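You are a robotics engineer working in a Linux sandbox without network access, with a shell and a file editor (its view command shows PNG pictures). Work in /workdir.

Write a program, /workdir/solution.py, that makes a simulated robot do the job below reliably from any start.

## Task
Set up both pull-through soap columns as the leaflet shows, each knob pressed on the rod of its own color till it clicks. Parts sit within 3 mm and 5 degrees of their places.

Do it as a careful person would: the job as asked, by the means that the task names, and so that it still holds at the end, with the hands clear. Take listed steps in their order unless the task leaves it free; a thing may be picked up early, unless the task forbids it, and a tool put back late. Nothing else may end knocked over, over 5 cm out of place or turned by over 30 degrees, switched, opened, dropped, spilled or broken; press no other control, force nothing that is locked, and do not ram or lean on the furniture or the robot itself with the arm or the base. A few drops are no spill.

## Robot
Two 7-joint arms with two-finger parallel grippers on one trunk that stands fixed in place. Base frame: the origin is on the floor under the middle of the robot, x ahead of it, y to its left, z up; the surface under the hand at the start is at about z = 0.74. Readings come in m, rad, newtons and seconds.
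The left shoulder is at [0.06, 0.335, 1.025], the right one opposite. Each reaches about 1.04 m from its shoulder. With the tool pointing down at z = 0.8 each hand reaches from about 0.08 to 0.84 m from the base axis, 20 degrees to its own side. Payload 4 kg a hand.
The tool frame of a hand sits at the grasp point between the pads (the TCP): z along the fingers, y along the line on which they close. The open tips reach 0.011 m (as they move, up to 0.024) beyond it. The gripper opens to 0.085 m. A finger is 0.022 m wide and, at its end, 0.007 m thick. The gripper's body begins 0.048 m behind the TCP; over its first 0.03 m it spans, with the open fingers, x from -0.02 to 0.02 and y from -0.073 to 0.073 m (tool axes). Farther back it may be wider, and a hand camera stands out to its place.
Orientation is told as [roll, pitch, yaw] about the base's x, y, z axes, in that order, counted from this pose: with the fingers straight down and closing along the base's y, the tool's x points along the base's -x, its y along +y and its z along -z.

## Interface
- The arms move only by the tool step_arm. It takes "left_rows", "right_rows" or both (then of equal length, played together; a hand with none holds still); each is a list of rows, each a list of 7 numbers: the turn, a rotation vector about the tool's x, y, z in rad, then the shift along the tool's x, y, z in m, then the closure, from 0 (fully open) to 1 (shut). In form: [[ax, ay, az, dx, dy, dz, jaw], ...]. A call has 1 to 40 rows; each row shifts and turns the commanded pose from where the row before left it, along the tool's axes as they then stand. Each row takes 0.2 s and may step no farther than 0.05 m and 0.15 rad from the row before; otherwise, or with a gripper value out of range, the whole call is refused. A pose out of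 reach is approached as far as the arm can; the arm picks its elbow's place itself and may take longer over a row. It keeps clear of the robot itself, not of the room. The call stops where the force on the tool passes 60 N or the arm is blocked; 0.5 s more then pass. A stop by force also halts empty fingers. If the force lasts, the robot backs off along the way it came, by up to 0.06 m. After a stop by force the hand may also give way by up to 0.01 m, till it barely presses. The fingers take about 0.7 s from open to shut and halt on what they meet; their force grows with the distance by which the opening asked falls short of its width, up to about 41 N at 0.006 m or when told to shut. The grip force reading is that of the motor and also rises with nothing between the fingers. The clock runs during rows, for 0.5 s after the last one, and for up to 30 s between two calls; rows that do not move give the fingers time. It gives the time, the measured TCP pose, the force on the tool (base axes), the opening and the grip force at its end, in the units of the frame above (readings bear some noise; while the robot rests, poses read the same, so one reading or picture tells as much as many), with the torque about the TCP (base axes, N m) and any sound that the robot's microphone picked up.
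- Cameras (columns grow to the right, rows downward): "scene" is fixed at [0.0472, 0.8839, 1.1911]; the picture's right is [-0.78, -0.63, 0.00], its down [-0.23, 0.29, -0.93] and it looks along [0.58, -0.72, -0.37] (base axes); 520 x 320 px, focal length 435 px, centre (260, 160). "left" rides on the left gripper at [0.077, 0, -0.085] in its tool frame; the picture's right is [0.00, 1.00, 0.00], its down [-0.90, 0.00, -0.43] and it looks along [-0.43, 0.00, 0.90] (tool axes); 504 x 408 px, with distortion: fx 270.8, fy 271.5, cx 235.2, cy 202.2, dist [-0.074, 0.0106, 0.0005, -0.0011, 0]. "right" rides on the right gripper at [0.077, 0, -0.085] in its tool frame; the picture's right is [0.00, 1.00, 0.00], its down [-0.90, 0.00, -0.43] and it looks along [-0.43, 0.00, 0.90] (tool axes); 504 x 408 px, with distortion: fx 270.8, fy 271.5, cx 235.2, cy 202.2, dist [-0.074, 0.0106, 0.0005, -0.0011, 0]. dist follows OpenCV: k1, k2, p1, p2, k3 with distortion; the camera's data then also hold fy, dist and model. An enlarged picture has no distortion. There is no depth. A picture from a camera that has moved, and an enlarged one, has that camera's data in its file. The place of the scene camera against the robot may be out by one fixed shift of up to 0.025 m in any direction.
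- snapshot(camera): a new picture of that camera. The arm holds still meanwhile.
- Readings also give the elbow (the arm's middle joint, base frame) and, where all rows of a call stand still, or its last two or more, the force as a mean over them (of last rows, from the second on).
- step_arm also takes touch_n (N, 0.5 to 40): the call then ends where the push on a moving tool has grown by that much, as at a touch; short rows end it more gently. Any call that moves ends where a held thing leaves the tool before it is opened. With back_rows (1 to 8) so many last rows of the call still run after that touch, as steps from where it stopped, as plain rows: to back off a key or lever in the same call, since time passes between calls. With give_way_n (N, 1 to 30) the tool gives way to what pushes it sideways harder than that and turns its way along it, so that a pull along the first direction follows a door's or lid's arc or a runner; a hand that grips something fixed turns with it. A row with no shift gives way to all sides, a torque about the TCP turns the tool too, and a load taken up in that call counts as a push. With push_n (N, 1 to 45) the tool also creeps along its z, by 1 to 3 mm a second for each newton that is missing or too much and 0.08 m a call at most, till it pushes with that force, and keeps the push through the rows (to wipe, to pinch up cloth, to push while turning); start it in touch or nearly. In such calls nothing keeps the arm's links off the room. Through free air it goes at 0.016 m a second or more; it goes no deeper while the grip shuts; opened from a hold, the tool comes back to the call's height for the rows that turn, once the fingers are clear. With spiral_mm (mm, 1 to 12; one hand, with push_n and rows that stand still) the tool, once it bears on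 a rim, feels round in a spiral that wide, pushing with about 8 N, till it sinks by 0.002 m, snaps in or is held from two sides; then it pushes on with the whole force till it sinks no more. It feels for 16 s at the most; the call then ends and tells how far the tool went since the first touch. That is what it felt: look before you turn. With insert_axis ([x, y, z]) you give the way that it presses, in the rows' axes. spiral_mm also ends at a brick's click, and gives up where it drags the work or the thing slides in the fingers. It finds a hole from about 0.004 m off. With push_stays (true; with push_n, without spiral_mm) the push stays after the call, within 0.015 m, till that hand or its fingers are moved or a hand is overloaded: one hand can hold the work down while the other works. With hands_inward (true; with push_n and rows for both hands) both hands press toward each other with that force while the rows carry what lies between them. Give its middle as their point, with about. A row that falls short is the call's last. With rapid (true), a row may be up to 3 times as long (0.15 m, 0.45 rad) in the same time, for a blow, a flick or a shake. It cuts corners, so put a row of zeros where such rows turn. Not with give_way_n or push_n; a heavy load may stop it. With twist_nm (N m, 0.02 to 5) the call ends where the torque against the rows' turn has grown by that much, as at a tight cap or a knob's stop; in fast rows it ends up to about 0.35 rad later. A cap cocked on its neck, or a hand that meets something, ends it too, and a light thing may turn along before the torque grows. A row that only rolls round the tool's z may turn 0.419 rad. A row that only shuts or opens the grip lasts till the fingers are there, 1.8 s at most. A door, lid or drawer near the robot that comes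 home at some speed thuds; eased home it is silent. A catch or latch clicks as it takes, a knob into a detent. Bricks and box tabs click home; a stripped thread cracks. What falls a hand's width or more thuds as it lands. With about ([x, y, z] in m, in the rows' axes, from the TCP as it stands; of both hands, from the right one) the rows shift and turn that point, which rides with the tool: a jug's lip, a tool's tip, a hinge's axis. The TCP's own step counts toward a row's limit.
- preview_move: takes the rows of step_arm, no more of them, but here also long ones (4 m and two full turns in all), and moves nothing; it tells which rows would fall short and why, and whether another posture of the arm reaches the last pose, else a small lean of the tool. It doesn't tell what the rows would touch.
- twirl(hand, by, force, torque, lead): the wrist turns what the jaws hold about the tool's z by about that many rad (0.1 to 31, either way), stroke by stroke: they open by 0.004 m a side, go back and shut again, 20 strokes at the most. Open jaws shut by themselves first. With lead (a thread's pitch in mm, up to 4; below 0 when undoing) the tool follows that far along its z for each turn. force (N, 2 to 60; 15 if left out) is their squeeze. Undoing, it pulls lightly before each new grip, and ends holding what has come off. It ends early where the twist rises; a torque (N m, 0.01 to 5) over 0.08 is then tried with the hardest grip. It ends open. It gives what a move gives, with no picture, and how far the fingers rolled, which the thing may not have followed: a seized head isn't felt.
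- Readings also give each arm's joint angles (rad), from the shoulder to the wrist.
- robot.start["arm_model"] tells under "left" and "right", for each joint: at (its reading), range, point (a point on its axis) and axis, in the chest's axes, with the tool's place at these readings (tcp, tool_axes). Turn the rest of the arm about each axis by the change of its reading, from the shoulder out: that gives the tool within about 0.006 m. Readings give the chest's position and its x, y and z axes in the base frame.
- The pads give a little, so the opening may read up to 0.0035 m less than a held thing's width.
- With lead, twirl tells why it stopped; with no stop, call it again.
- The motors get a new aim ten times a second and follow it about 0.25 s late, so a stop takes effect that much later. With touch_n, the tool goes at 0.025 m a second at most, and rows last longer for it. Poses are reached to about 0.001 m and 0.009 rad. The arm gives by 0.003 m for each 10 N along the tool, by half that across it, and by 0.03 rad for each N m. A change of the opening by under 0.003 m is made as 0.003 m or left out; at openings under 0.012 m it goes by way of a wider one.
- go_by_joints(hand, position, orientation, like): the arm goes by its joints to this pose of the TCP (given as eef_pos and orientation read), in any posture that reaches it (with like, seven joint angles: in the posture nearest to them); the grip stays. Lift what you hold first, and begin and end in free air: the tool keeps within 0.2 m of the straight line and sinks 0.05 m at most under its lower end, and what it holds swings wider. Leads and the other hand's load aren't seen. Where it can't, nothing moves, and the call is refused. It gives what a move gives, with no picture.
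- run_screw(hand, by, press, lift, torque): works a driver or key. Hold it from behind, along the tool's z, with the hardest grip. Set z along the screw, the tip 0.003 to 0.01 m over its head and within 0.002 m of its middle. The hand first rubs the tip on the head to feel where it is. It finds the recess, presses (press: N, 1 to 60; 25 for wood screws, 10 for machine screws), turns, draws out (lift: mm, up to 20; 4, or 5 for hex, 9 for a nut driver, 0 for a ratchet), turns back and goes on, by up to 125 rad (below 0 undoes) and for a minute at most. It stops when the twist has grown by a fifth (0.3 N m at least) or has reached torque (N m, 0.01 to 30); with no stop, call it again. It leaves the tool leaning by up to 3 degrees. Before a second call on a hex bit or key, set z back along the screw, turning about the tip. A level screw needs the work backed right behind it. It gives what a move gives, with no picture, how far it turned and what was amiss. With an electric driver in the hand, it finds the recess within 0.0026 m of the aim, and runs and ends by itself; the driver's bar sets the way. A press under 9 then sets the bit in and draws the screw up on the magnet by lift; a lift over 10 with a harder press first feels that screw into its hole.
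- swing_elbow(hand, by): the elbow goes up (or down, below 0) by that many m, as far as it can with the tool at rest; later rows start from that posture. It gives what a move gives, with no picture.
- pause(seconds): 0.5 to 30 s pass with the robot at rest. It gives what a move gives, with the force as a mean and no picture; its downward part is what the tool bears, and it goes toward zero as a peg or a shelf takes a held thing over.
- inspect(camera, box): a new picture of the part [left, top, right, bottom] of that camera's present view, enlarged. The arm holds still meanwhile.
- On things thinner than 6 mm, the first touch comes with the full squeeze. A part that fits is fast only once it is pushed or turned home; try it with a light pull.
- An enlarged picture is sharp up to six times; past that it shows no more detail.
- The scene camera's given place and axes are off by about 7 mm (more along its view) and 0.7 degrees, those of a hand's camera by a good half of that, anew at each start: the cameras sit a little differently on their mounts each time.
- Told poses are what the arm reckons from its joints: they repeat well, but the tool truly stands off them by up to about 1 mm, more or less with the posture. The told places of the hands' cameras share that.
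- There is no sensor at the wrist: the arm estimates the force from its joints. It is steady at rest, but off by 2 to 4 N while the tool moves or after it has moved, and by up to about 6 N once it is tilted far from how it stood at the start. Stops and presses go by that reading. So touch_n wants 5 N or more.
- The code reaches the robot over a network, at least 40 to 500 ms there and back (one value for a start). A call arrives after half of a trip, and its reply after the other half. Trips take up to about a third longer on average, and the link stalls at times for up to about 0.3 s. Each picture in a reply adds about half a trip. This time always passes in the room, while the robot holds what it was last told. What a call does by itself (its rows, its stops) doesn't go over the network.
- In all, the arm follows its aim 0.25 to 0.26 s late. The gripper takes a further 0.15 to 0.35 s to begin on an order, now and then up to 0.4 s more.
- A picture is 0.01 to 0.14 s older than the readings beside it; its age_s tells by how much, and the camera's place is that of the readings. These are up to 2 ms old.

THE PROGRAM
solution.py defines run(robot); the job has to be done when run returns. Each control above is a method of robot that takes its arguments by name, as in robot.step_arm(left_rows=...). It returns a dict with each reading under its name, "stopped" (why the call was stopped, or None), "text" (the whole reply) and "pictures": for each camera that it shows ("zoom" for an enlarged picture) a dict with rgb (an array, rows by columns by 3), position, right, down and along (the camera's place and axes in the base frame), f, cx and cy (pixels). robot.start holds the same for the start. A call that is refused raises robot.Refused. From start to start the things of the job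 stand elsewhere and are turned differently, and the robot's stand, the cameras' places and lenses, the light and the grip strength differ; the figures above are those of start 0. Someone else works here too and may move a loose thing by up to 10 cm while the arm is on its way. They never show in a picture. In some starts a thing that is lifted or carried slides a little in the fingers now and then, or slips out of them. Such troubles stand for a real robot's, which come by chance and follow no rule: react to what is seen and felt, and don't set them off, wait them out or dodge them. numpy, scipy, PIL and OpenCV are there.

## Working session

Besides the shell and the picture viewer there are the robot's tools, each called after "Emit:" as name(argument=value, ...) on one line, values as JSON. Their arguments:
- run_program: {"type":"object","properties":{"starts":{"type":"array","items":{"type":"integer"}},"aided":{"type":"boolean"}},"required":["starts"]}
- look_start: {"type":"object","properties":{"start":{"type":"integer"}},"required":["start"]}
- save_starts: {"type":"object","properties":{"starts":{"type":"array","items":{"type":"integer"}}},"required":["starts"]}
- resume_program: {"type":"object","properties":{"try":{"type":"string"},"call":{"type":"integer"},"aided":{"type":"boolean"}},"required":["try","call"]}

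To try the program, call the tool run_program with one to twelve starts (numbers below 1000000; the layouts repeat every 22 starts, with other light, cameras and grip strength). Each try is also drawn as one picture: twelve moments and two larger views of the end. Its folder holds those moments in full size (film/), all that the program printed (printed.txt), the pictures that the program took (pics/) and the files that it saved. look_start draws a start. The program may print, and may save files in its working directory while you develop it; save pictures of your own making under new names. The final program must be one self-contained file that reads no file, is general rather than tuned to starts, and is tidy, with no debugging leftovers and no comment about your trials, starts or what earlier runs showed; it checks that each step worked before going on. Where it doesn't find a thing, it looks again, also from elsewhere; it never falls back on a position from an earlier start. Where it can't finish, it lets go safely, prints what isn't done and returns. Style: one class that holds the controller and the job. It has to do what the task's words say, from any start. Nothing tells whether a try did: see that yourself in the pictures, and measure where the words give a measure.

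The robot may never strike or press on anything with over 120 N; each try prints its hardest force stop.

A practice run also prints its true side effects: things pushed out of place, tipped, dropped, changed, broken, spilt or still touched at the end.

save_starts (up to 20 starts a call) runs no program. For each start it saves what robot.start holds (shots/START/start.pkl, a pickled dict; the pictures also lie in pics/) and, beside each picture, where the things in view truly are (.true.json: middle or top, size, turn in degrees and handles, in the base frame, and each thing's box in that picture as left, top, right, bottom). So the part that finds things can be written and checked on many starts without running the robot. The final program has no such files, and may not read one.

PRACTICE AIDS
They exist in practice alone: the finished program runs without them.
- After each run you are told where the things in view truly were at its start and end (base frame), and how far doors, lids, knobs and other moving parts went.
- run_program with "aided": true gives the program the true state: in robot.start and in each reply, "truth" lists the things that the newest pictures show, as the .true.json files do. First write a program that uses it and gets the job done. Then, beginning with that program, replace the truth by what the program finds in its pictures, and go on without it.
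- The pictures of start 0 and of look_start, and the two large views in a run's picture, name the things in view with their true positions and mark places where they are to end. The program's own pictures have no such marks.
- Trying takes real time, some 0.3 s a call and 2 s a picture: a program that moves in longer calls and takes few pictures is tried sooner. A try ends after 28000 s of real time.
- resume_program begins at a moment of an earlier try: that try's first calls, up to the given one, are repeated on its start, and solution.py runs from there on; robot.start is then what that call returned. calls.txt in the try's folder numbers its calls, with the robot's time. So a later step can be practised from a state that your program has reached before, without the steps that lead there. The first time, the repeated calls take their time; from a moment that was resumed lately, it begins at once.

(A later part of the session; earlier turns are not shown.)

```bash
cd /workdir && cat src/a_vision.py
```

```text
"""Sets up the two pull-through soap columns in the order that the leaflet shows.

Every thing on the table is a small model that is fitted to the edges and colours
in the pictures of the hand cameras. The cameras are calibrated on the stand. Each
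part is measured before it is gripped, in the grip, and again where it has been put.
"""
import functools
import itertools
from types import SimpleNamespace as Record

import cv2
import numpy as np
from scipy.optimize import least_squares, linprog
from scipy.spatial.transform import Rotation

MM = 1e-3
TABLE = 0.74
UP = np.array([0.0, 0.0, 1.0])
PARTS = ('cup', 'yoke', 'tube', 'rod', 'guide', 'knob')

# The plan of the table: the corner of the first cell, the cell's size and the cell count.
PLAN_CORNER = np.array([0.14, -0.68])
CELL = 2 * MM
PLAN_SIZE = (440, 680)


# ---------------------------------------------------------------- geometry

def rotation(vector):
    return Rotation.from_rotvec(vector).as_matrix()


def rotation_vector(matrix):
    return Rotation.from_matrix(matrix).as_rotvec()


def unit(vectors):
    return vectors / (np.linalg.norm(vectors, axis=-1, keepdims=True) + 1e-12)


def frame(axes=np.eye(3), origin=(0, 0, 0)):
    pose = np.eye(4)
    pose[:3, :3], pose[:3, 3] = axes, origin
    return pose


def inverse(pose):
    return frame(pose[:3, :3].T, -pose[:3, :3].T @ pose[:3, 3])


def apply(pose, points):
    return np.asarray(points) @ pose[:3, :3].T + pose[:3, 3]


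def shifted(pose, shift):
    return frame(pose[:3, :3], pose[:3, 3] + shift)


def nudged(pose, step, pivot):
    """The pose shifted by step[:3] and turned by step[3:] about the pivot."""
    turn = rotation(step[3:])
    return frame(turn @ pose[:3, :3], turn @ (pose[:3, 3] - pivot) + pivot + step[:3])


def swing(start, end):
    """The rotation vector that takes one direction to another by the shortest way."""
    axis = np.cross(start, end)
    return unit(axis) * np.arctan2(np.linalg.norm(axis), np.dot(start, end))


def tilt_of(pose):
    return np.arccos(np.clip(pose[2, 2], -1, 1))


def heading_of(pose):
    return np.arctan2(pose[1, 0], pose[0, 0])


def wrapped(angle, period=2 * np.pi):
    return (angle + period / 2) % period - period / 2


def ramp(value, zero, one):
    return np.clip((value - zero) / (one - zero), 0, 1)


# ---------------------------------------------------------------- models, in mm

def disc(radius, low, high, x=0):
    return x, 0, radius, radius, low, high, 1


def block(half_x, half_y, low, high, x=0, y=0):
    return x, y, half_x, half_y, low, high, 0


def circle(radius, z, x=0, count=16):
    angle = np.arange(count) * 2 * np.pi / count
    return np.stack([x + radius * np.cos(angle), radius * np.sin(angle), np.full(count, z)], 1)


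def lattice(xs, ys, zs):
    return np.array(list(itertools.product(xs, ys, zs)), float)


def rectangle(half_x, half_y, z, share=0.92):
    a, b = half_x * share, half_y * share
    return ([((-a, s * half_y, z), (a, s * half_y, z)) for s in (-1, 1)]
            + [((s * half_x, -b, z), (s * half_x, b, z)) for s in (-1, 1)])


def corners(solid):
    """The points whose hull is the solid."""
    x, y, half_x, half_y, low, high, is_round = solid
    if is_round:
        return np.vstack([circle(half_x, z, x, 24) for z in (low, high)])
    return lattice((x - half_x, x + half_x), (y - half_y, y + half_y), (low, high))


def surface(solids, spacing):
    """Points all over the solids, at most so many m apart."""
    points = []
    for x, y, half_x, half_y, low, high, is_round in solids:
        xs, ys, zs = (np.linspace(a, b, int((b - a) / spacing) + 2)
                      for a, b in ((x - half_x, x + half_x), (y - half_y, y + half_y), (low, high)))
        if is_round:
            points += [circle(radius, z, x, int(7 * radius / spacing) + 4) for z in zs
                       for radius in (np.arange(half_x, 0, -spacing) if z in (low, high) else [half_x])]
        else:
            points += [lattice(xs[[0, -1]], ys, zs), lattice(xs, ys[[0, -1]], zs), lattice(xs, ys, zs[[0, -1]])]
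    return np.unique(np.vstack(points), axis=0)


def model(solids, holes=(), rims=(), lines=(), barrels=(), dome=(), marks=(), spacing=3.0, **facts):
    """A shape: its solids less its holes, the edges that it shows, and marks that bear its colour.

    A rim is (x, radius, z), a barrel (x, radius, low, high) and the dome a profile of (radius, z).
    """
    points, tangents = [np.zeros((0, 3))], [np.zeros((0, 3))]
    for x, radius, z in rims:
        ring = circle(radius, z, x, max(10, round(2 * np.pi * radius / spacing)))
        points.append(ring)
        tangents.append(np.cross(UP, ring - [x, 0, z]))
    for start, end in np.reshape(lines, (-1, 2, 3)):
        points.append(np.linspace(start, end, max(3, round(np.linalg.norm(end - start) / spacing))))
        tangents.append(np.tile(end - start, (len(points[-1]), 1)))
    to_metres = np.array([MM] * 6 + [1])
    solids = np.reshape(solids, (-1, 7)) * to_metres
    hull = np.vstack([corners(solid) for solid in solids])
    centre = (hull.min(0) + hull.max(0)) / 2
    return Record(solids=solids, holes=np.reshape(holes, (-1, 7)) * to_metres, hull=hull, centre=centre,
                  size=np.linalg.norm(hull - centre, axis=1).max(), spacing=spacing * MM,
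                  points=np.vstack(points) * MM, tangents=unit(np.vstack(tangents)),
                  barrels=np.reshape(barrels, (-1, 4)) * MM, dome=np.reshape(dome, (-1, 2)) * MM,
                  marks=np.reshape(marks, (-1, 3)) * MM, **facts)


def both(*rows):
    """Rows that begin with an x, each at that x and at its mirror image."""
    return [(side * row[0], *row[1:]) for row in rows for side in (-1, 1)]


def fingertip(opening):
    """How far the fingers reach beyond the TCP at this opening, in m."""
    return np.sqrt(0.057 ** 2 - (opening / 2 - 0.0058) ** 2) - 0.0326


def finger_solids(opening):
    tip, inner = fingertip(opening) / MM, opening / MM / 2
    return [block(half_x, (outer - start) / 2, tip - back, tip - front, y=side * (inner + (outer + start) / 2))
            for half_x, start, outer, front, back in ((11, 0, 7.5, 0, 18), (12, 0, 18, 18, 38), (19, -4, 31, 38, 68))
            for side in (-1, 1)] + [block(21, 50 + inner * 0.55, -95, -48)]


def polyline(*points):
    """Points about half a unit apart on the lines through these."""
    return np.vstack([np.linspace(a, b, round(2 * np.linalg.norm(np.subtract(a, b))), False) for a, b in zip(points, points[1:])])


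# level: the height of the edges by which a thing is first found. is_round: a turn about its axis is no change.
SHAPES = {
    'stand': model([block(119.7, 51.8, 0, 24), block(24, 10.5, 24, 66), *both(disc(3, 66, 75, 14))],
                   holes=both(disc(30.2, 18, 40, 64)), rims=both((64, 29.7, 18), (64, 31.64, 24), (14, 1.8, 75)),
                   lines=rectangle(119.45, 51.6, 24) + rectangle(23.8, 10.3, 65.6, 0.8), spacing=4,
                   marks=lattice(np.linspace(-110, 110, 12), np.linspace(-42, 42, 5), [20]),
                   level=24, is_round=False),
    'board': model([block(110, 155, 0, 6)], lines=rectangle(110, 155, 6), spacing=10,
                   marks=lattice(np.linspace(-100, 100, 9), np.linspace(-145, 145, 12), [6]),
                   level=6, is_round=False),
    'ring': model([disc(29, 0, 12)], holes=[disc(23, 6, 13)], rims=[(0, 29, 12), (0, 23, 12), (0, 29, 6), (0, 23, 6)],
                  marks=circle(26, 12, count=32), level=12, is_round=True),
    'leaflet': model([block(96.5 - x / 2, 210, 0, (x + 12) * 1.98, x / 2) for x in range(0, 133, 11)],
                     lines=[((-96.5, -200, 1), (-96.5, 200, 1)), ((37.5, -200, 265), (37.5, 200, 265)),
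                            *[((-96.5, y, 1), (37.5, y, 265)) for y in (-210, 210)]], spacing=10,
                     marks=[(-96.5 + 0.506 * z, y, z) for z in (3, 10) for y in range(-200, 201, 10)],
                     level=3, is_round=False),
    'cup': model([disc(29.7, 0, 20)], holes=[disc(26.5, 4, 21)], barrels=[(0, 29.7, 3, 18)],
                 rims=[(0, 29.7, 20), (0, 29.7, 1.1), (0, 27.68, 20), (0, 26.5, 4)],
                 marks=np.vstack([circle(24, 10, count=24), circle(12, 10, count=12)]), level=20, is_round=True),
    'yoke': model([block(38, 12.05, 0, 8.8), *both(disc(34, 0, 8.8, 64))],
                  holes=both(disc(26.9, -1, 10, 64), disc(3.6, -1, 10, 14)),
                  rims=both((64, 34, 8.5), (64, 34, 0.3), (64, 28, 8.8), (64, 26.9, 0), (14, 4.67, 8.8), (14, 3.6, 0)),
                  lines=[((-29, y, z), (29, y, z)) for y in (-12.05, 12.05) for z in (0.3, 8.5)],
                  marks=np.vstack([circle(30.5, 6, -64, 24), circle(30.5, 6, 64, 24),
                                   lattice(range(-28, 29, 8), (-8, 8), [6])]), level=9, is_round=False),
    'tube': model([disc(25.8, 0, 90)], holes=[disc(23.4, -1, 91)], barrels=[(0, 25.8, 4, 86)],
                  rims=[(0, 25.8, 90), (0, 23.4, 90), (0, 25.8, 0), (0, 23.4, 0)], level=90, is_round=True),
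    'rod': model([disc(22.1, 0, 2.5), disc(4, 2.5, 125)], rims=[(0, 22.1, 2.5), (0, 22.1, 0), (0, 2.7, 126)],
                 barrels=[(0, 4, 12, 123)], marks=circle(19, 2, count=24), level=3, is_round=True),
    'guide': model([disc(28, 6, 15), disc(23, 0, 6)], holes=[disc(18, -1, 16)], barrels=[(0, 28, 7, 14)],
                   rims=[(0, 28, 15), (0, 28, 6), (0, 18, 15), (0, 9.5, 15), (0, 4.6, 15), (0, 23, 0), (0, 18, 0)],
                   marks=circle(23, 11, count=24), level=15, is_round=True),
    'rod top': model([disc(4, 100, 124.6)], rims=[(0, 2.7, 126), (0, 4, 124.6)], barrels=[(0, 4, 102, 124)],
                     spacing=1, level=126, is_round=True),
    'knob': model([disc(11.6, 0, 2), disc(12.5, 2, 17.3), disc(9.5, 17.3, 21)], holes=[disc(6, -1, 3)],
                  rims=[(0, 11.6, 0), (0, 6, 0)], spacing=2,
                  dome=polyline((11.6, 0), (12.5, 2), (12.5, 16.6), (11.8, 18.4), (10.1, 20), (5.5, 21.5), (0, 22)),
                  marks=np.vstack([circle(8.5, 4, count=10), circle(8.5, 15, count=10)]), level=14, is_round=True),
}


def new_thing(kind, colour, pose=None, shape=None):
    return Record(kind=kind, colour=colour, shape=shape or SHAPES[kind], pose=pose, match=0.0, evidence=0.0)


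def moved(thing, pose):
    return Record(**{**vars(thing), 'pose': pose})


def centre_of(thing):
    return apply(thing.pose, thing.shape.centre)


def pivot_of(thing):
    return apply(thing.pose, UP * thing.shape.level * MM)


def gap(one, other):
    return np.linalg.norm(centre_of(one) - centre_of(other))


def hides(shape, points, eye, margin):
    """Which points the shape, grown by the margin, hides from the eye; all in the shape's own frame."""
    reach = np.linalg.norm(eye - points, axis=1)
    dx, dy, dz = ((eye - points) / reach[:, None] + 1e-9).T

    def slab(start, step, low, high):
        ends = (low - start) / step, (high - start) / step
        return np.minimum(*ends), np.maximum(*ends)

    def passage(solids, grow):
        x, y, half_x, half_y, low, high, is_round = solids.T[..., None]
        x, y, half_x, half_y = points[:, 0] - x, points[:, 1] - y, half_x + grow, half_y + grow
        (x0, x1), (y0, y1) = slab(x, dx, -half_x, half_x), slab(y, dy, -half_y, half_y)
        z0, z1 = slab(points[:, 2], dz, low - grow, high + grow)
        flat = dx * dx + dy * dy
        middle = -(x * dx + y * dy) / flat
        half = np.sqrt(np.maximum(middle ** 2 - (x * x + y * y - half_x ** 2) / flat, 0))
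        return (np.maximum(np.where(is_round, middle - half, np.maximum(x0, y0)), np.maximum(z0, 0)),
                np.minimum(np.where(is_round, middle + half, np.minimum(x1, y1)), np.minimum(z1, reach)))

    enter, leave = passage(shape.solids, margin)
    inside = leave - enter
    if len(shape.holes):
        start, end = passage(shape.holes, -margin)
        inside -= np.maximum(np.minimum(leave[:, None], end) - np.maximum(enter[:, None], start), 0).sum(1)
    return (inside > 0.1 * MM).any(0)


def outline(shape, eye):
    """Points on the shape's edges and silhouettes that the eye sees, and their tangents."""
    points, tangents = [shape.points], [shape.tangents]
    for x, radius, low, high in shape.barrels:
        bearing = np.arctan2(eye[1], eye[0] - x)
        spread = np.arccos(min(1, radius / (np.hypot(eye[0] - x, eye[1]) + 1e-9)))
        heights = np.linspace(low, high, max(2, round((high - low) / shape.spacing)))
        for angle in (bearing - spread, bearing + spread) if spread > 0.2 else ():
            points.append(lattice([x + radius * np.cos(angle)], [radius * np.sin(angle)], heights))
            tangents.append(np.tile(UP, (len(heights), 1)))
    points, tangents = np.vstack(points), np.vstack(tangents)
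    seen = ~hides(shape, points, eye, -0.2 * MM)
    points, tangents = points[seen], tangents[seen]
    if len(shape.dome):
        outward, slope = circle(1, 0, count=48)[:, None], unit(np.gradient(shape.dome, axis=0))
        surface = outward * shape.dome[:, :1] + UP * shape.dome[:, 1:]
        normals = outward * slope[:, 1:] - UP * slope[:, :1]
        facing = ((eye - surface) * normals).sum(2)
        for here, there in ((np.s_[:, :-1], np.s_[:, 1:]), (np.s_[:, ::4], np.s_[np.arange(-1, 47), ::4])):
            limb = facing[here] * facing[there] < 0
            share = (facing[here][limb] / (facing[here] - facing[there])[limb])[:, None]
            place, normal = ((1 - share) * grid[here][limb] + share * grid[there][limb] for grid in (surface, normals))
            points, tangents = np.vstack([points, place]), np.vstack([tangents, unit(np.cross(normal, eye - place))])
    return points, tangents


# ---------------------------------------------------------------- pictures

def new_view(picture, hand, blockers):
    """A picture, with the things in it that ride on the hand."""
    axes = Rotation.from_matrix(np.transpose([picture['right'], picture['down'], picture['along']])).as_matrix()
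    told = frame(axes, picture['position'])
    return Record(hand=hand, told=told, camera=told, f=picture['f'], blockers=blockers, gray=None, cache={},
                  middle=np.array([picture['cx'], picture['cy']]) - 0.5,
                  image=cv2.GaussianBlur(np.asarray(picture['rgb'], np.float32), (0, 0), 0.7))


def project(view, points):
    local = apply(inverse(view.camera), points)
    return view.middle + view.f * local[..., :2] / np.maximum(local[..., 2:], 1e-3)


def sample(image, pixels):
    pixels = pixels.astype(np.float32)
    return cv2.remap(image, pixels[..., 0], pixels[..., 1], cv2.INTER_LINEAR, borderMode=cv2.BORDER_REPLICATE)


def in_sight(view, points, others):
    """Which points lie in the picture with none of the other things before them."""
    pixels, eye = project(view, points), view.camera[:3, 3]
    seen = ((pixels > 4) & (pixels < np.array(view.image.shape[1::-1]) - 5)).all(1)
    for other in [*view.blockers, *others]:
        if not seen.any():
            break
< truncated lines 325-396 >
...())


def traces(thing, views, others):
    return [found for found in (trace(thing, view, others) for view in views) if found]


def agreement(thing, found, steps, blur):
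    """For each small change of the pose: how well the edges agree, and how well the colour does."""
    edges, colours = [], [np.zeros((len(steps), 0))]
    for part in found:
        pixels = part.pixels + (steps @ part.motion.reshape(-1, 6).T).reshape(len(steps), -1, 2)
        field = sample(layer(part.view, 'edges', blur * part.scale), pixels[:, :part.count])
        edges.append(field[..., 0] * part.doubled[:, 0] + field[..., 1] * part.doubled[:, 1])
        if thing.colour and len(part.pixels) > part.count:
            colours.append(sample(layer(part.view, thing.colour, blur * part.scale), pixels[:, part.count:]))
    colours = np.hstack(colours)
    return np.hstack(edges).mean(1), colours.mean(1) if colours.size else np.ones(len(steps))


def freedom(thing, doubt):
    """The pose's doubts (sideways, height, tilt, heading) as columns of steps; a round thing has no spin."""
    sideways, height, tilt, heading = doubt
    turns = thing.pose[:3, :3] * [tilt, tilt, 1e-6 if thing.shape.is_round else heading]
    return np.block([[np.diag([sideways, sideways, height]), np.zeros((3, 3))], [np.zeros((3, 3)), turns]])


def search(thing, views, others, doubt):
    """The pose near the thing's that agrees best with the pictures, by random steps that grow shorter."""
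    random, drift = np.random.default_rng(0), np.zeros(6)
    lever = 0.6 * np.linalg.norm(thing.shape.hull - UP * thing.shape.level * MM, axis=1).max()
    limits = np.array(doubt)[[0, 0, 1, 2, 2, 3]] * [1, 1, 1, lever, lever, 0 if thing.shape.is_round else lever]
    stride = max(limits[0], min(limits.max(), 2 * limits[0]))
    while stride > 0.5 * MM:
        found, basis = traces(thing, views, others), freedom(thing, doubt)
        if not found:
            break
        best = np.zeros(6)
        for share in (1, 0.6):
            trials = random.normal(size=(300, 6)) * np.minimum(1, stride * share / (limits + 1e-9))
            trials = best + np.vstack([np.zeros(6), trials])
            edges, colours = agreement(thing, found, trials @ basis.T, 0.45 * stride)
            best = trials[np.argmax(edges + 0.3 * colours - 0.004 * ((drift + trials) ** 2).sum(1))]
        thing, drift, stride = moved(thing, nudged(thing.pose, basis @ best, pivot_of(thing))), drift + best, stride * 0.62
    return thing


def edge_offsets(part, reach):
    """How far along its normal each point's edge lies in the picture, in pixels, and which have one."""
    steps = np.arange(-reach - 1, reach + 1.01, 0.5)
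    normals, line = part.normals[:, None], part.pixels[:part.count, None]
    profile = sum(sample(part.view.image, line + normals * steps[:, None] + side * normals[..., ::-1] * [-1, 1])
                  for side in (-1.5, 0, 1.5)) / 3
    slope = np.linalg.norm(profile[:, 2:] - profile[:, :-2], axis=2)
    before, here, after = slope[:, :-2], slope[:, 1:-1], slope[:, 2:]
    merit = ((here > before) & (here >= after) & (here > 2)) * np.sqrt(here) * np.exp(-2 * (steps[2:-2] / reach) ** 2)
    peak = np.arange(part.count), merit.argmax(1)
    fine = 0.25 * (before - after)[peak] / np.minimum((before - 2 * here + after)[peak], -1e-6)
    return steps[2:-2][peak[1]] + np.clip(fine, -0.5, 0.5), merit[peak] > 0


def refine(thing, views, others, doubt):
    """The pose by least squares on the edges, with how well it then agrees with the pictures."""
    drift = np.zeros(6)
    for reach in np.array([1.6, 1.2, 0.9, 0.7, 0.5, 0.5]) * MM:
        found, basis = traces(thing, views, others), freedom(thing, doubt)
        if not found:
            break
        rows, offsets, widths = [], [], []
        for part in found:
            pixels = max(2.0, np.round(reach * part.scale))
            offset, valid = edge_offsets(part, pixels)
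            rows.append((part.normals[:, None] @ part.motion[:part.count])[valid, 0] @ basis)
            offsets.append(offset[valid])
            widths.append(np.full(valid.sum(), max(0.6, pixels / 4)))
        rows, offsets, widths, step = np.vstack(rows), np.hstack(offsets), np.hstack(widths), np.zeros(6)
        for _ in range(4):
            weighted = rows.T / (widths ** 2 + (offsets - rows @ step) ** 2)
            step = np.linalg.solve(weighted @ rows + np.eye(6), weighted @ offsets - drift)
        thing, drift = moved(thing, nudged(thing.pose, basis @ step, pivot_of(thing))), drift + step
    return judged(thing, views, others)


def judged(thing, views, others):
    """The thing with its match (1 is perfect) and with the evidence for it, which grows with what is seen."""
    thing, found = moved(thing, thing.pose), traces(thing, views, others)
    thing.match, thing.evidence = 0.0, 0.0
    if found:
        edges, colours = agreement(thing, found, np.zeros((1, 6)), 0)
        thing.match = edges[0] * ramp(colours[0], 0.05, 0.4)
        thing.evidence = (thing.match - 0.3) * sum(part.count for part in found)
    return thing


def fit(thing, views, others, doubt):
    return refine(search(thing, views, others, doubt), views, others, doubt)


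# ---------------------------------------------------------------- searching the table

def to_cells(points):
    return (np.asarray(points)[..., :2] - PLAN_CORNER) / CELL


def plan_points(height):
    return np.dstack([*(np.indices(PLAN_SIZE) * CELL + PLAN_CORNER[:, None, None]), np.full(PLAN_SIZE, height)])


def silhouettes(view, things, grow):
    """The pixels that these things cover, and so many more around them."""
    mask = np.zeros(view.image.shape[:2], np.uint8)
    for thing in things:
        for solid in thing.shape.solids:
            pixels = project(view, apply(thing.pose, corners(solid)))
            cv2.fillConvexPoly(mask, cv2.convexHull(np.rint(np.clip(pixels, -2e4, 2e4)).astype(np.int32)), 1)
    return cv2.dilate(mask, np.ones((2 * grow + 1, 2 * grow + 1))) > 0


def unexplained(view, things):
    """The view without what the hand and the known things account for."""
    solid = [thing for thing in things if thing.kind not in ('table', 'board')]
    free = ~silhouettes(view, solid + view.blockers, 3)
    rims = np.zeros(free.shape, bool)
    for flat in things:
        if flat.kind in ('table', 'board'):
            area = silhouettes(view, [flat], 2)
            rims |= area & (cv2.erode(area.astype(np.uint8), np.ones((11, 11))) == 0)
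    cache = {('edges', 0): layer(view, 'edges', 0) * (free & ~rims)[..., None]}
    return Record(**{**vars(view), 'cache': cache, 'free': free})


def table_gray(views):
    """The colour of the bare table top in these views."""
    colours = []
    for view in views:
        points = lattice(np.arange(0.35, 0.7, 0.01), np.arange(-0.5, 0.5, 0.01), [TABLE])
        colours.extend(sample(view.image, project(view, points[in_sight(view, points, [])])[None])[0])
    colours = np.array(colours)
    return np.median(colours[(np.ptp(colours, axis=1) < 0.28 * colours.max(1)) & (colours.max(1) > 50)], 0)


def table_plan(views, height, colour):
    """The views' edge fields and their tint of that colour, laid over each other on the plane at that height."""
    layers, cover = np.zeros((*PLAN_SIZE, 3), np.float32), np.full(PLAN_SIZE, 0.5, np.float32)
    for view in views:
        pixels = project(view, plan_points(height))
        valid = ((pixels > 2) & (pixels < np.array(view.image.shape[1::-1]) - 3)).all(2)
        valid &= sample(view.free.astype(np.float32), pixels) > 0.5
        field = sample(layer(view, 'edges', 0), pixels)[valid]
        angle = np.arctan2(field[:, 1], field[:, 0]) / 2
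        across = [(np.gradient(pixels, axis=axis)[valid] * np.c_[np.cos(angle), np.sin(angle)]).sum(1) for axis in (0, 1)]
        angle, strength = 2 * np.arctan2(across[1], across[0]), np.hypot(*field.T)
        tone = sample(layer(view, colour, 0), pixels)[valid] if colour else 0 * angle
        layers[valid] += np.c_[strength * np.cos(angle), strength * np.sin(angle), tone]
        cover += valid
    return cv2.split(cv2.GaussianBlur(layers / cover[..., None], (0, 0), 0.7))


def table_top(views):
    """The table as a thing: the rectangle around all the gray that the views show."""
    bare = (table_plan([unexplained(view, []) for view in views], TABLE, 'gray')[2] > 0.35).astype(np.uint8)
    _, labels, sizes, _ = cv2.connectedComponentsWithStats(cv2.morphologyEx(bare, cv2.MORPH_OPEN, np.ones((9, 9))))
    cells = np.argwhere((labels > 0) & (sizes[labels, cv2.CC_STAT_AREA] > 5000)).astype(np.float32)
    middle, size, angle = cv2.minAreaRect(cells)
    pose = frame(rotation(UP * np.radians(angle)), [*(PLAN_CORNER + np.array(middle) * CELL), TABLE])
    return new_thing('table', 'gray', pose, model([block(*np.array(size) * CELL / MM / 2, -1, 0)]))


def lies_over(flat, points):
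    """Which of the points lie over the table or the board."""
    return (abs(apply(inverse(flat.pose), points)[..., :2]) < flat.shape.solids[0, 2:4]).all(-1)


def settled(thing, boards):
    """The standing thing as it would rest there: on the table, on a board or across a board's edge."""
    axes = rotation(swing(thing.pose[:3, 2], UP)) @ thing.pose[:3, :3]
    foot, origin = surface(thing.shape.solids, MM) @ axes.T, thing.pose[:3, 3]
    foot = foot[foot[:, 2] < 7 * MM]
    floor = TABLE + 6 * MM * sum((lies_over(board, origin + foot) for board in boards), np.zeros(len(foot)))
    *slope, height = linprog([*(centre_of(thing) - origin)[:2], 1], -np.c_[foot[:, :2], np.ones(len(foot))],
                             foot[:, 2] - floor, bounds=(None, None)).x
    return moved(thing, frame(rotation(swing(UP, unit(UP - [*slope, 0]))) @ axes, [*origin[:2], height]))


def candidates(thing, attitudes, views, table, count):
    """The likeliest poses of the thing anywhere on the table, each with one of the given attitudes."""
    shape, upright = thing.shape, attitudes[0][2, 2] > 0.9
    foot = TABLE + (4 * MM if thing.kind in PARTS else 0) - (shape.hull @ attitudes[0][2]).min()
    height = foot + (shape.level * MM if upright else shape.centre @ attitudes[0][2])
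    layers = table_plan(views, height, thing.colour)
    half = int(shape.size / CELL) + 10
    best, which = np.full(PLAN_SIZE, -1.0), np.zeros(PLAN_SIZE, int)
    for index, axes in enumerate(attitudes):
        pose, kernel = frame(axes, [0, 0, foot] - axes @ shape.centre * [1, 1, 0]), np.zeros((3, 2 * half + 1, 2 * half + 1))
        points, tangents = outline(shape, apply(inverse(pose), [0, 0, 3]))
        points, tangents, marks = apply(pose, points), tangents @ axes.T, apply(pose, shape.marks)
        near = abs(points[:, 2] - height) < (15 if upright else 30) * MM
        angles = 2 * np.arctan2(tangents[near, 0], -tangents[near, 1])
        for plane, values in zip(kernel, (np.cos(angles), np.sin(angles))):
            np.add.at(plane, tuple(np.rint(points[near, :2] / CELL + half).astype(int).T), values / len(angles))
        if len(marks):
            cells, area = np.rint(marks[:, :2] / CELL + half).astype(np.int32), np.zeros(kernel.shape[1:], np.uint8)
            cv2.fillConvexPoly(area, cv2.convexHull(cells[:, ::-1].copy()), 1)
            around = cv2.dilate(area, np.ones((19, 19))) > cv2.dilate(area, np.ones((11, 11)))
            np.add.at(kernel[2], tuple(cells.T), 1 / len(cells))
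            kernel[2] -= 0.8 * around / around.sum()
        response = sum(cv2.filter2D(plane, -1, part, borderType=cv2.BORDER_CONSTANT) for plane, part in zip(layers, kernel))
        best, which = np.maximum(best, response), np.where(response > best, index, which)
    poses, best = [], best * lies_over(table, plan_points(TABLE))
    for _ in range(count):
        cell = np.unravel_index(best.argmax(), PLAN_SIZE)
        if best[cell] > 0.06:
            axes = attitudes[which[cell]]
            poses.append(frame(axes, [*(PLAN_CORNER + np.array(cell) * CELL), foot] - axes @ shape.centre * [1, 1, 0]))
        cv2.circle(best, cell[::-1], max(8, half // 3), -1, -1)
    return poses


def attitudes(kind, way):
    """The turns in which a thing may rest: way is 'upright', 'lying' or 'inverted'."""
    if kind == 'leaflet':
        return [rotation(UP * angle) for angle in np.radians(np.arange(-45, 46, 5))]
    if way == 'lying':
        lean = rotation([0, np.radians(98 if kind == 'rod' else 92), 0])
        return [rotation(UP * angle) @ lean for angle in np.radians(np.arange(0, 360, 15))]
    flip = rotation([np.pi * (way == 'inverted'), 0, 0])
    return [rotation(UP * angle) @ flip for angle in np.radians([0] if SHAPES[kind].is_round else np.arange(0, 180, 6))]


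def clearest(thing, views, others, count):
    """The views, each from a place of its own, that show the thing best."""
    chosen = []
    for part in sorted(traces(thing, views, others), key=lambda part: -part.share * np.sqrt(part.scale)):
        if all(np.linalg.norm(part.view.camera[:3, 3] - view.camera[:3, 3]) > 0.01 for view in chosen):
            chosen.append(part.view)
    return chosen[:count]


def other_attitudes(thing):
    """The thing at its present place in every way in which it could rest there."""
    turns = [np.eye(3)]
    if thing.shape.is_round:
        turns += [rotation(0.3 * axis) for axis in circle(1, 0, count=4)]
    else:
        turns = [rotation(UP * (heading_of(thing.pose) + angle)) for angle in (-0.12, 0, 0.12)]
    if thing.kind == 'knob':
        turns += attitudes('knob', 'lying')[::3]
    if thing.kind in ('cup', 'guide', 'knob'):
        turns += attitudes(thing.kind, 'inverted')
    anchor = UP * thing.shape.level * MM if thing.kind in ('tube', 'rod') else thing.shape.centre
    return [moved(thing, frame(axes, apply(thing.pose, anchor) - axes @ anchor)) for axes in turns]


def levelled(pose):
    return frame(rotation(UP * heading_of(pose)), [*pose[:2, 3], TABLE])


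def mount_correction(stand, sightings):
    """The camera's true pose in its told one, from views of the stand that were each fitted on their own."""
    def as_pose(values):
        return frame(rotation(values[3:]), values[:3])

    def residuals(values):
        mount, place, *slips = values.reshape(-1, 6) * doubts
        pose, parts = nudged(level, place, level[:3, 3]), [values]
        for (seen, part), slip in zip(sightings, slips):
            view = Record(**{**vars(part.view), 'camera': part.view.told @ as_pose(slip) @ as_pose(mount)})
            pixels = project(view, apply(pose @ inverse(seen.pose), part.points[:part.count]))
            parts.append(((pixels - part.pixels[:part.count]) * part.normals).sum(1) / 0.6)
        return np.hstack(parts)

    level = levelled(stand.pose)
    doubts = np.array([[4, 4, 4, 7, 7, 7], [20, 20, 0.4, 0.1, 0.1, 100]] + [[0.4] * 3 + [1.2] * 3] * len(sightings)) * MM
    mount, place = least_squares(residuals, np.zeros(doubts.size), method='lm').x.reshape(-1, 6)[:2] * doubts[:2]
    return as_pose(mount), nudged(level, place, level[:3, 3])
```

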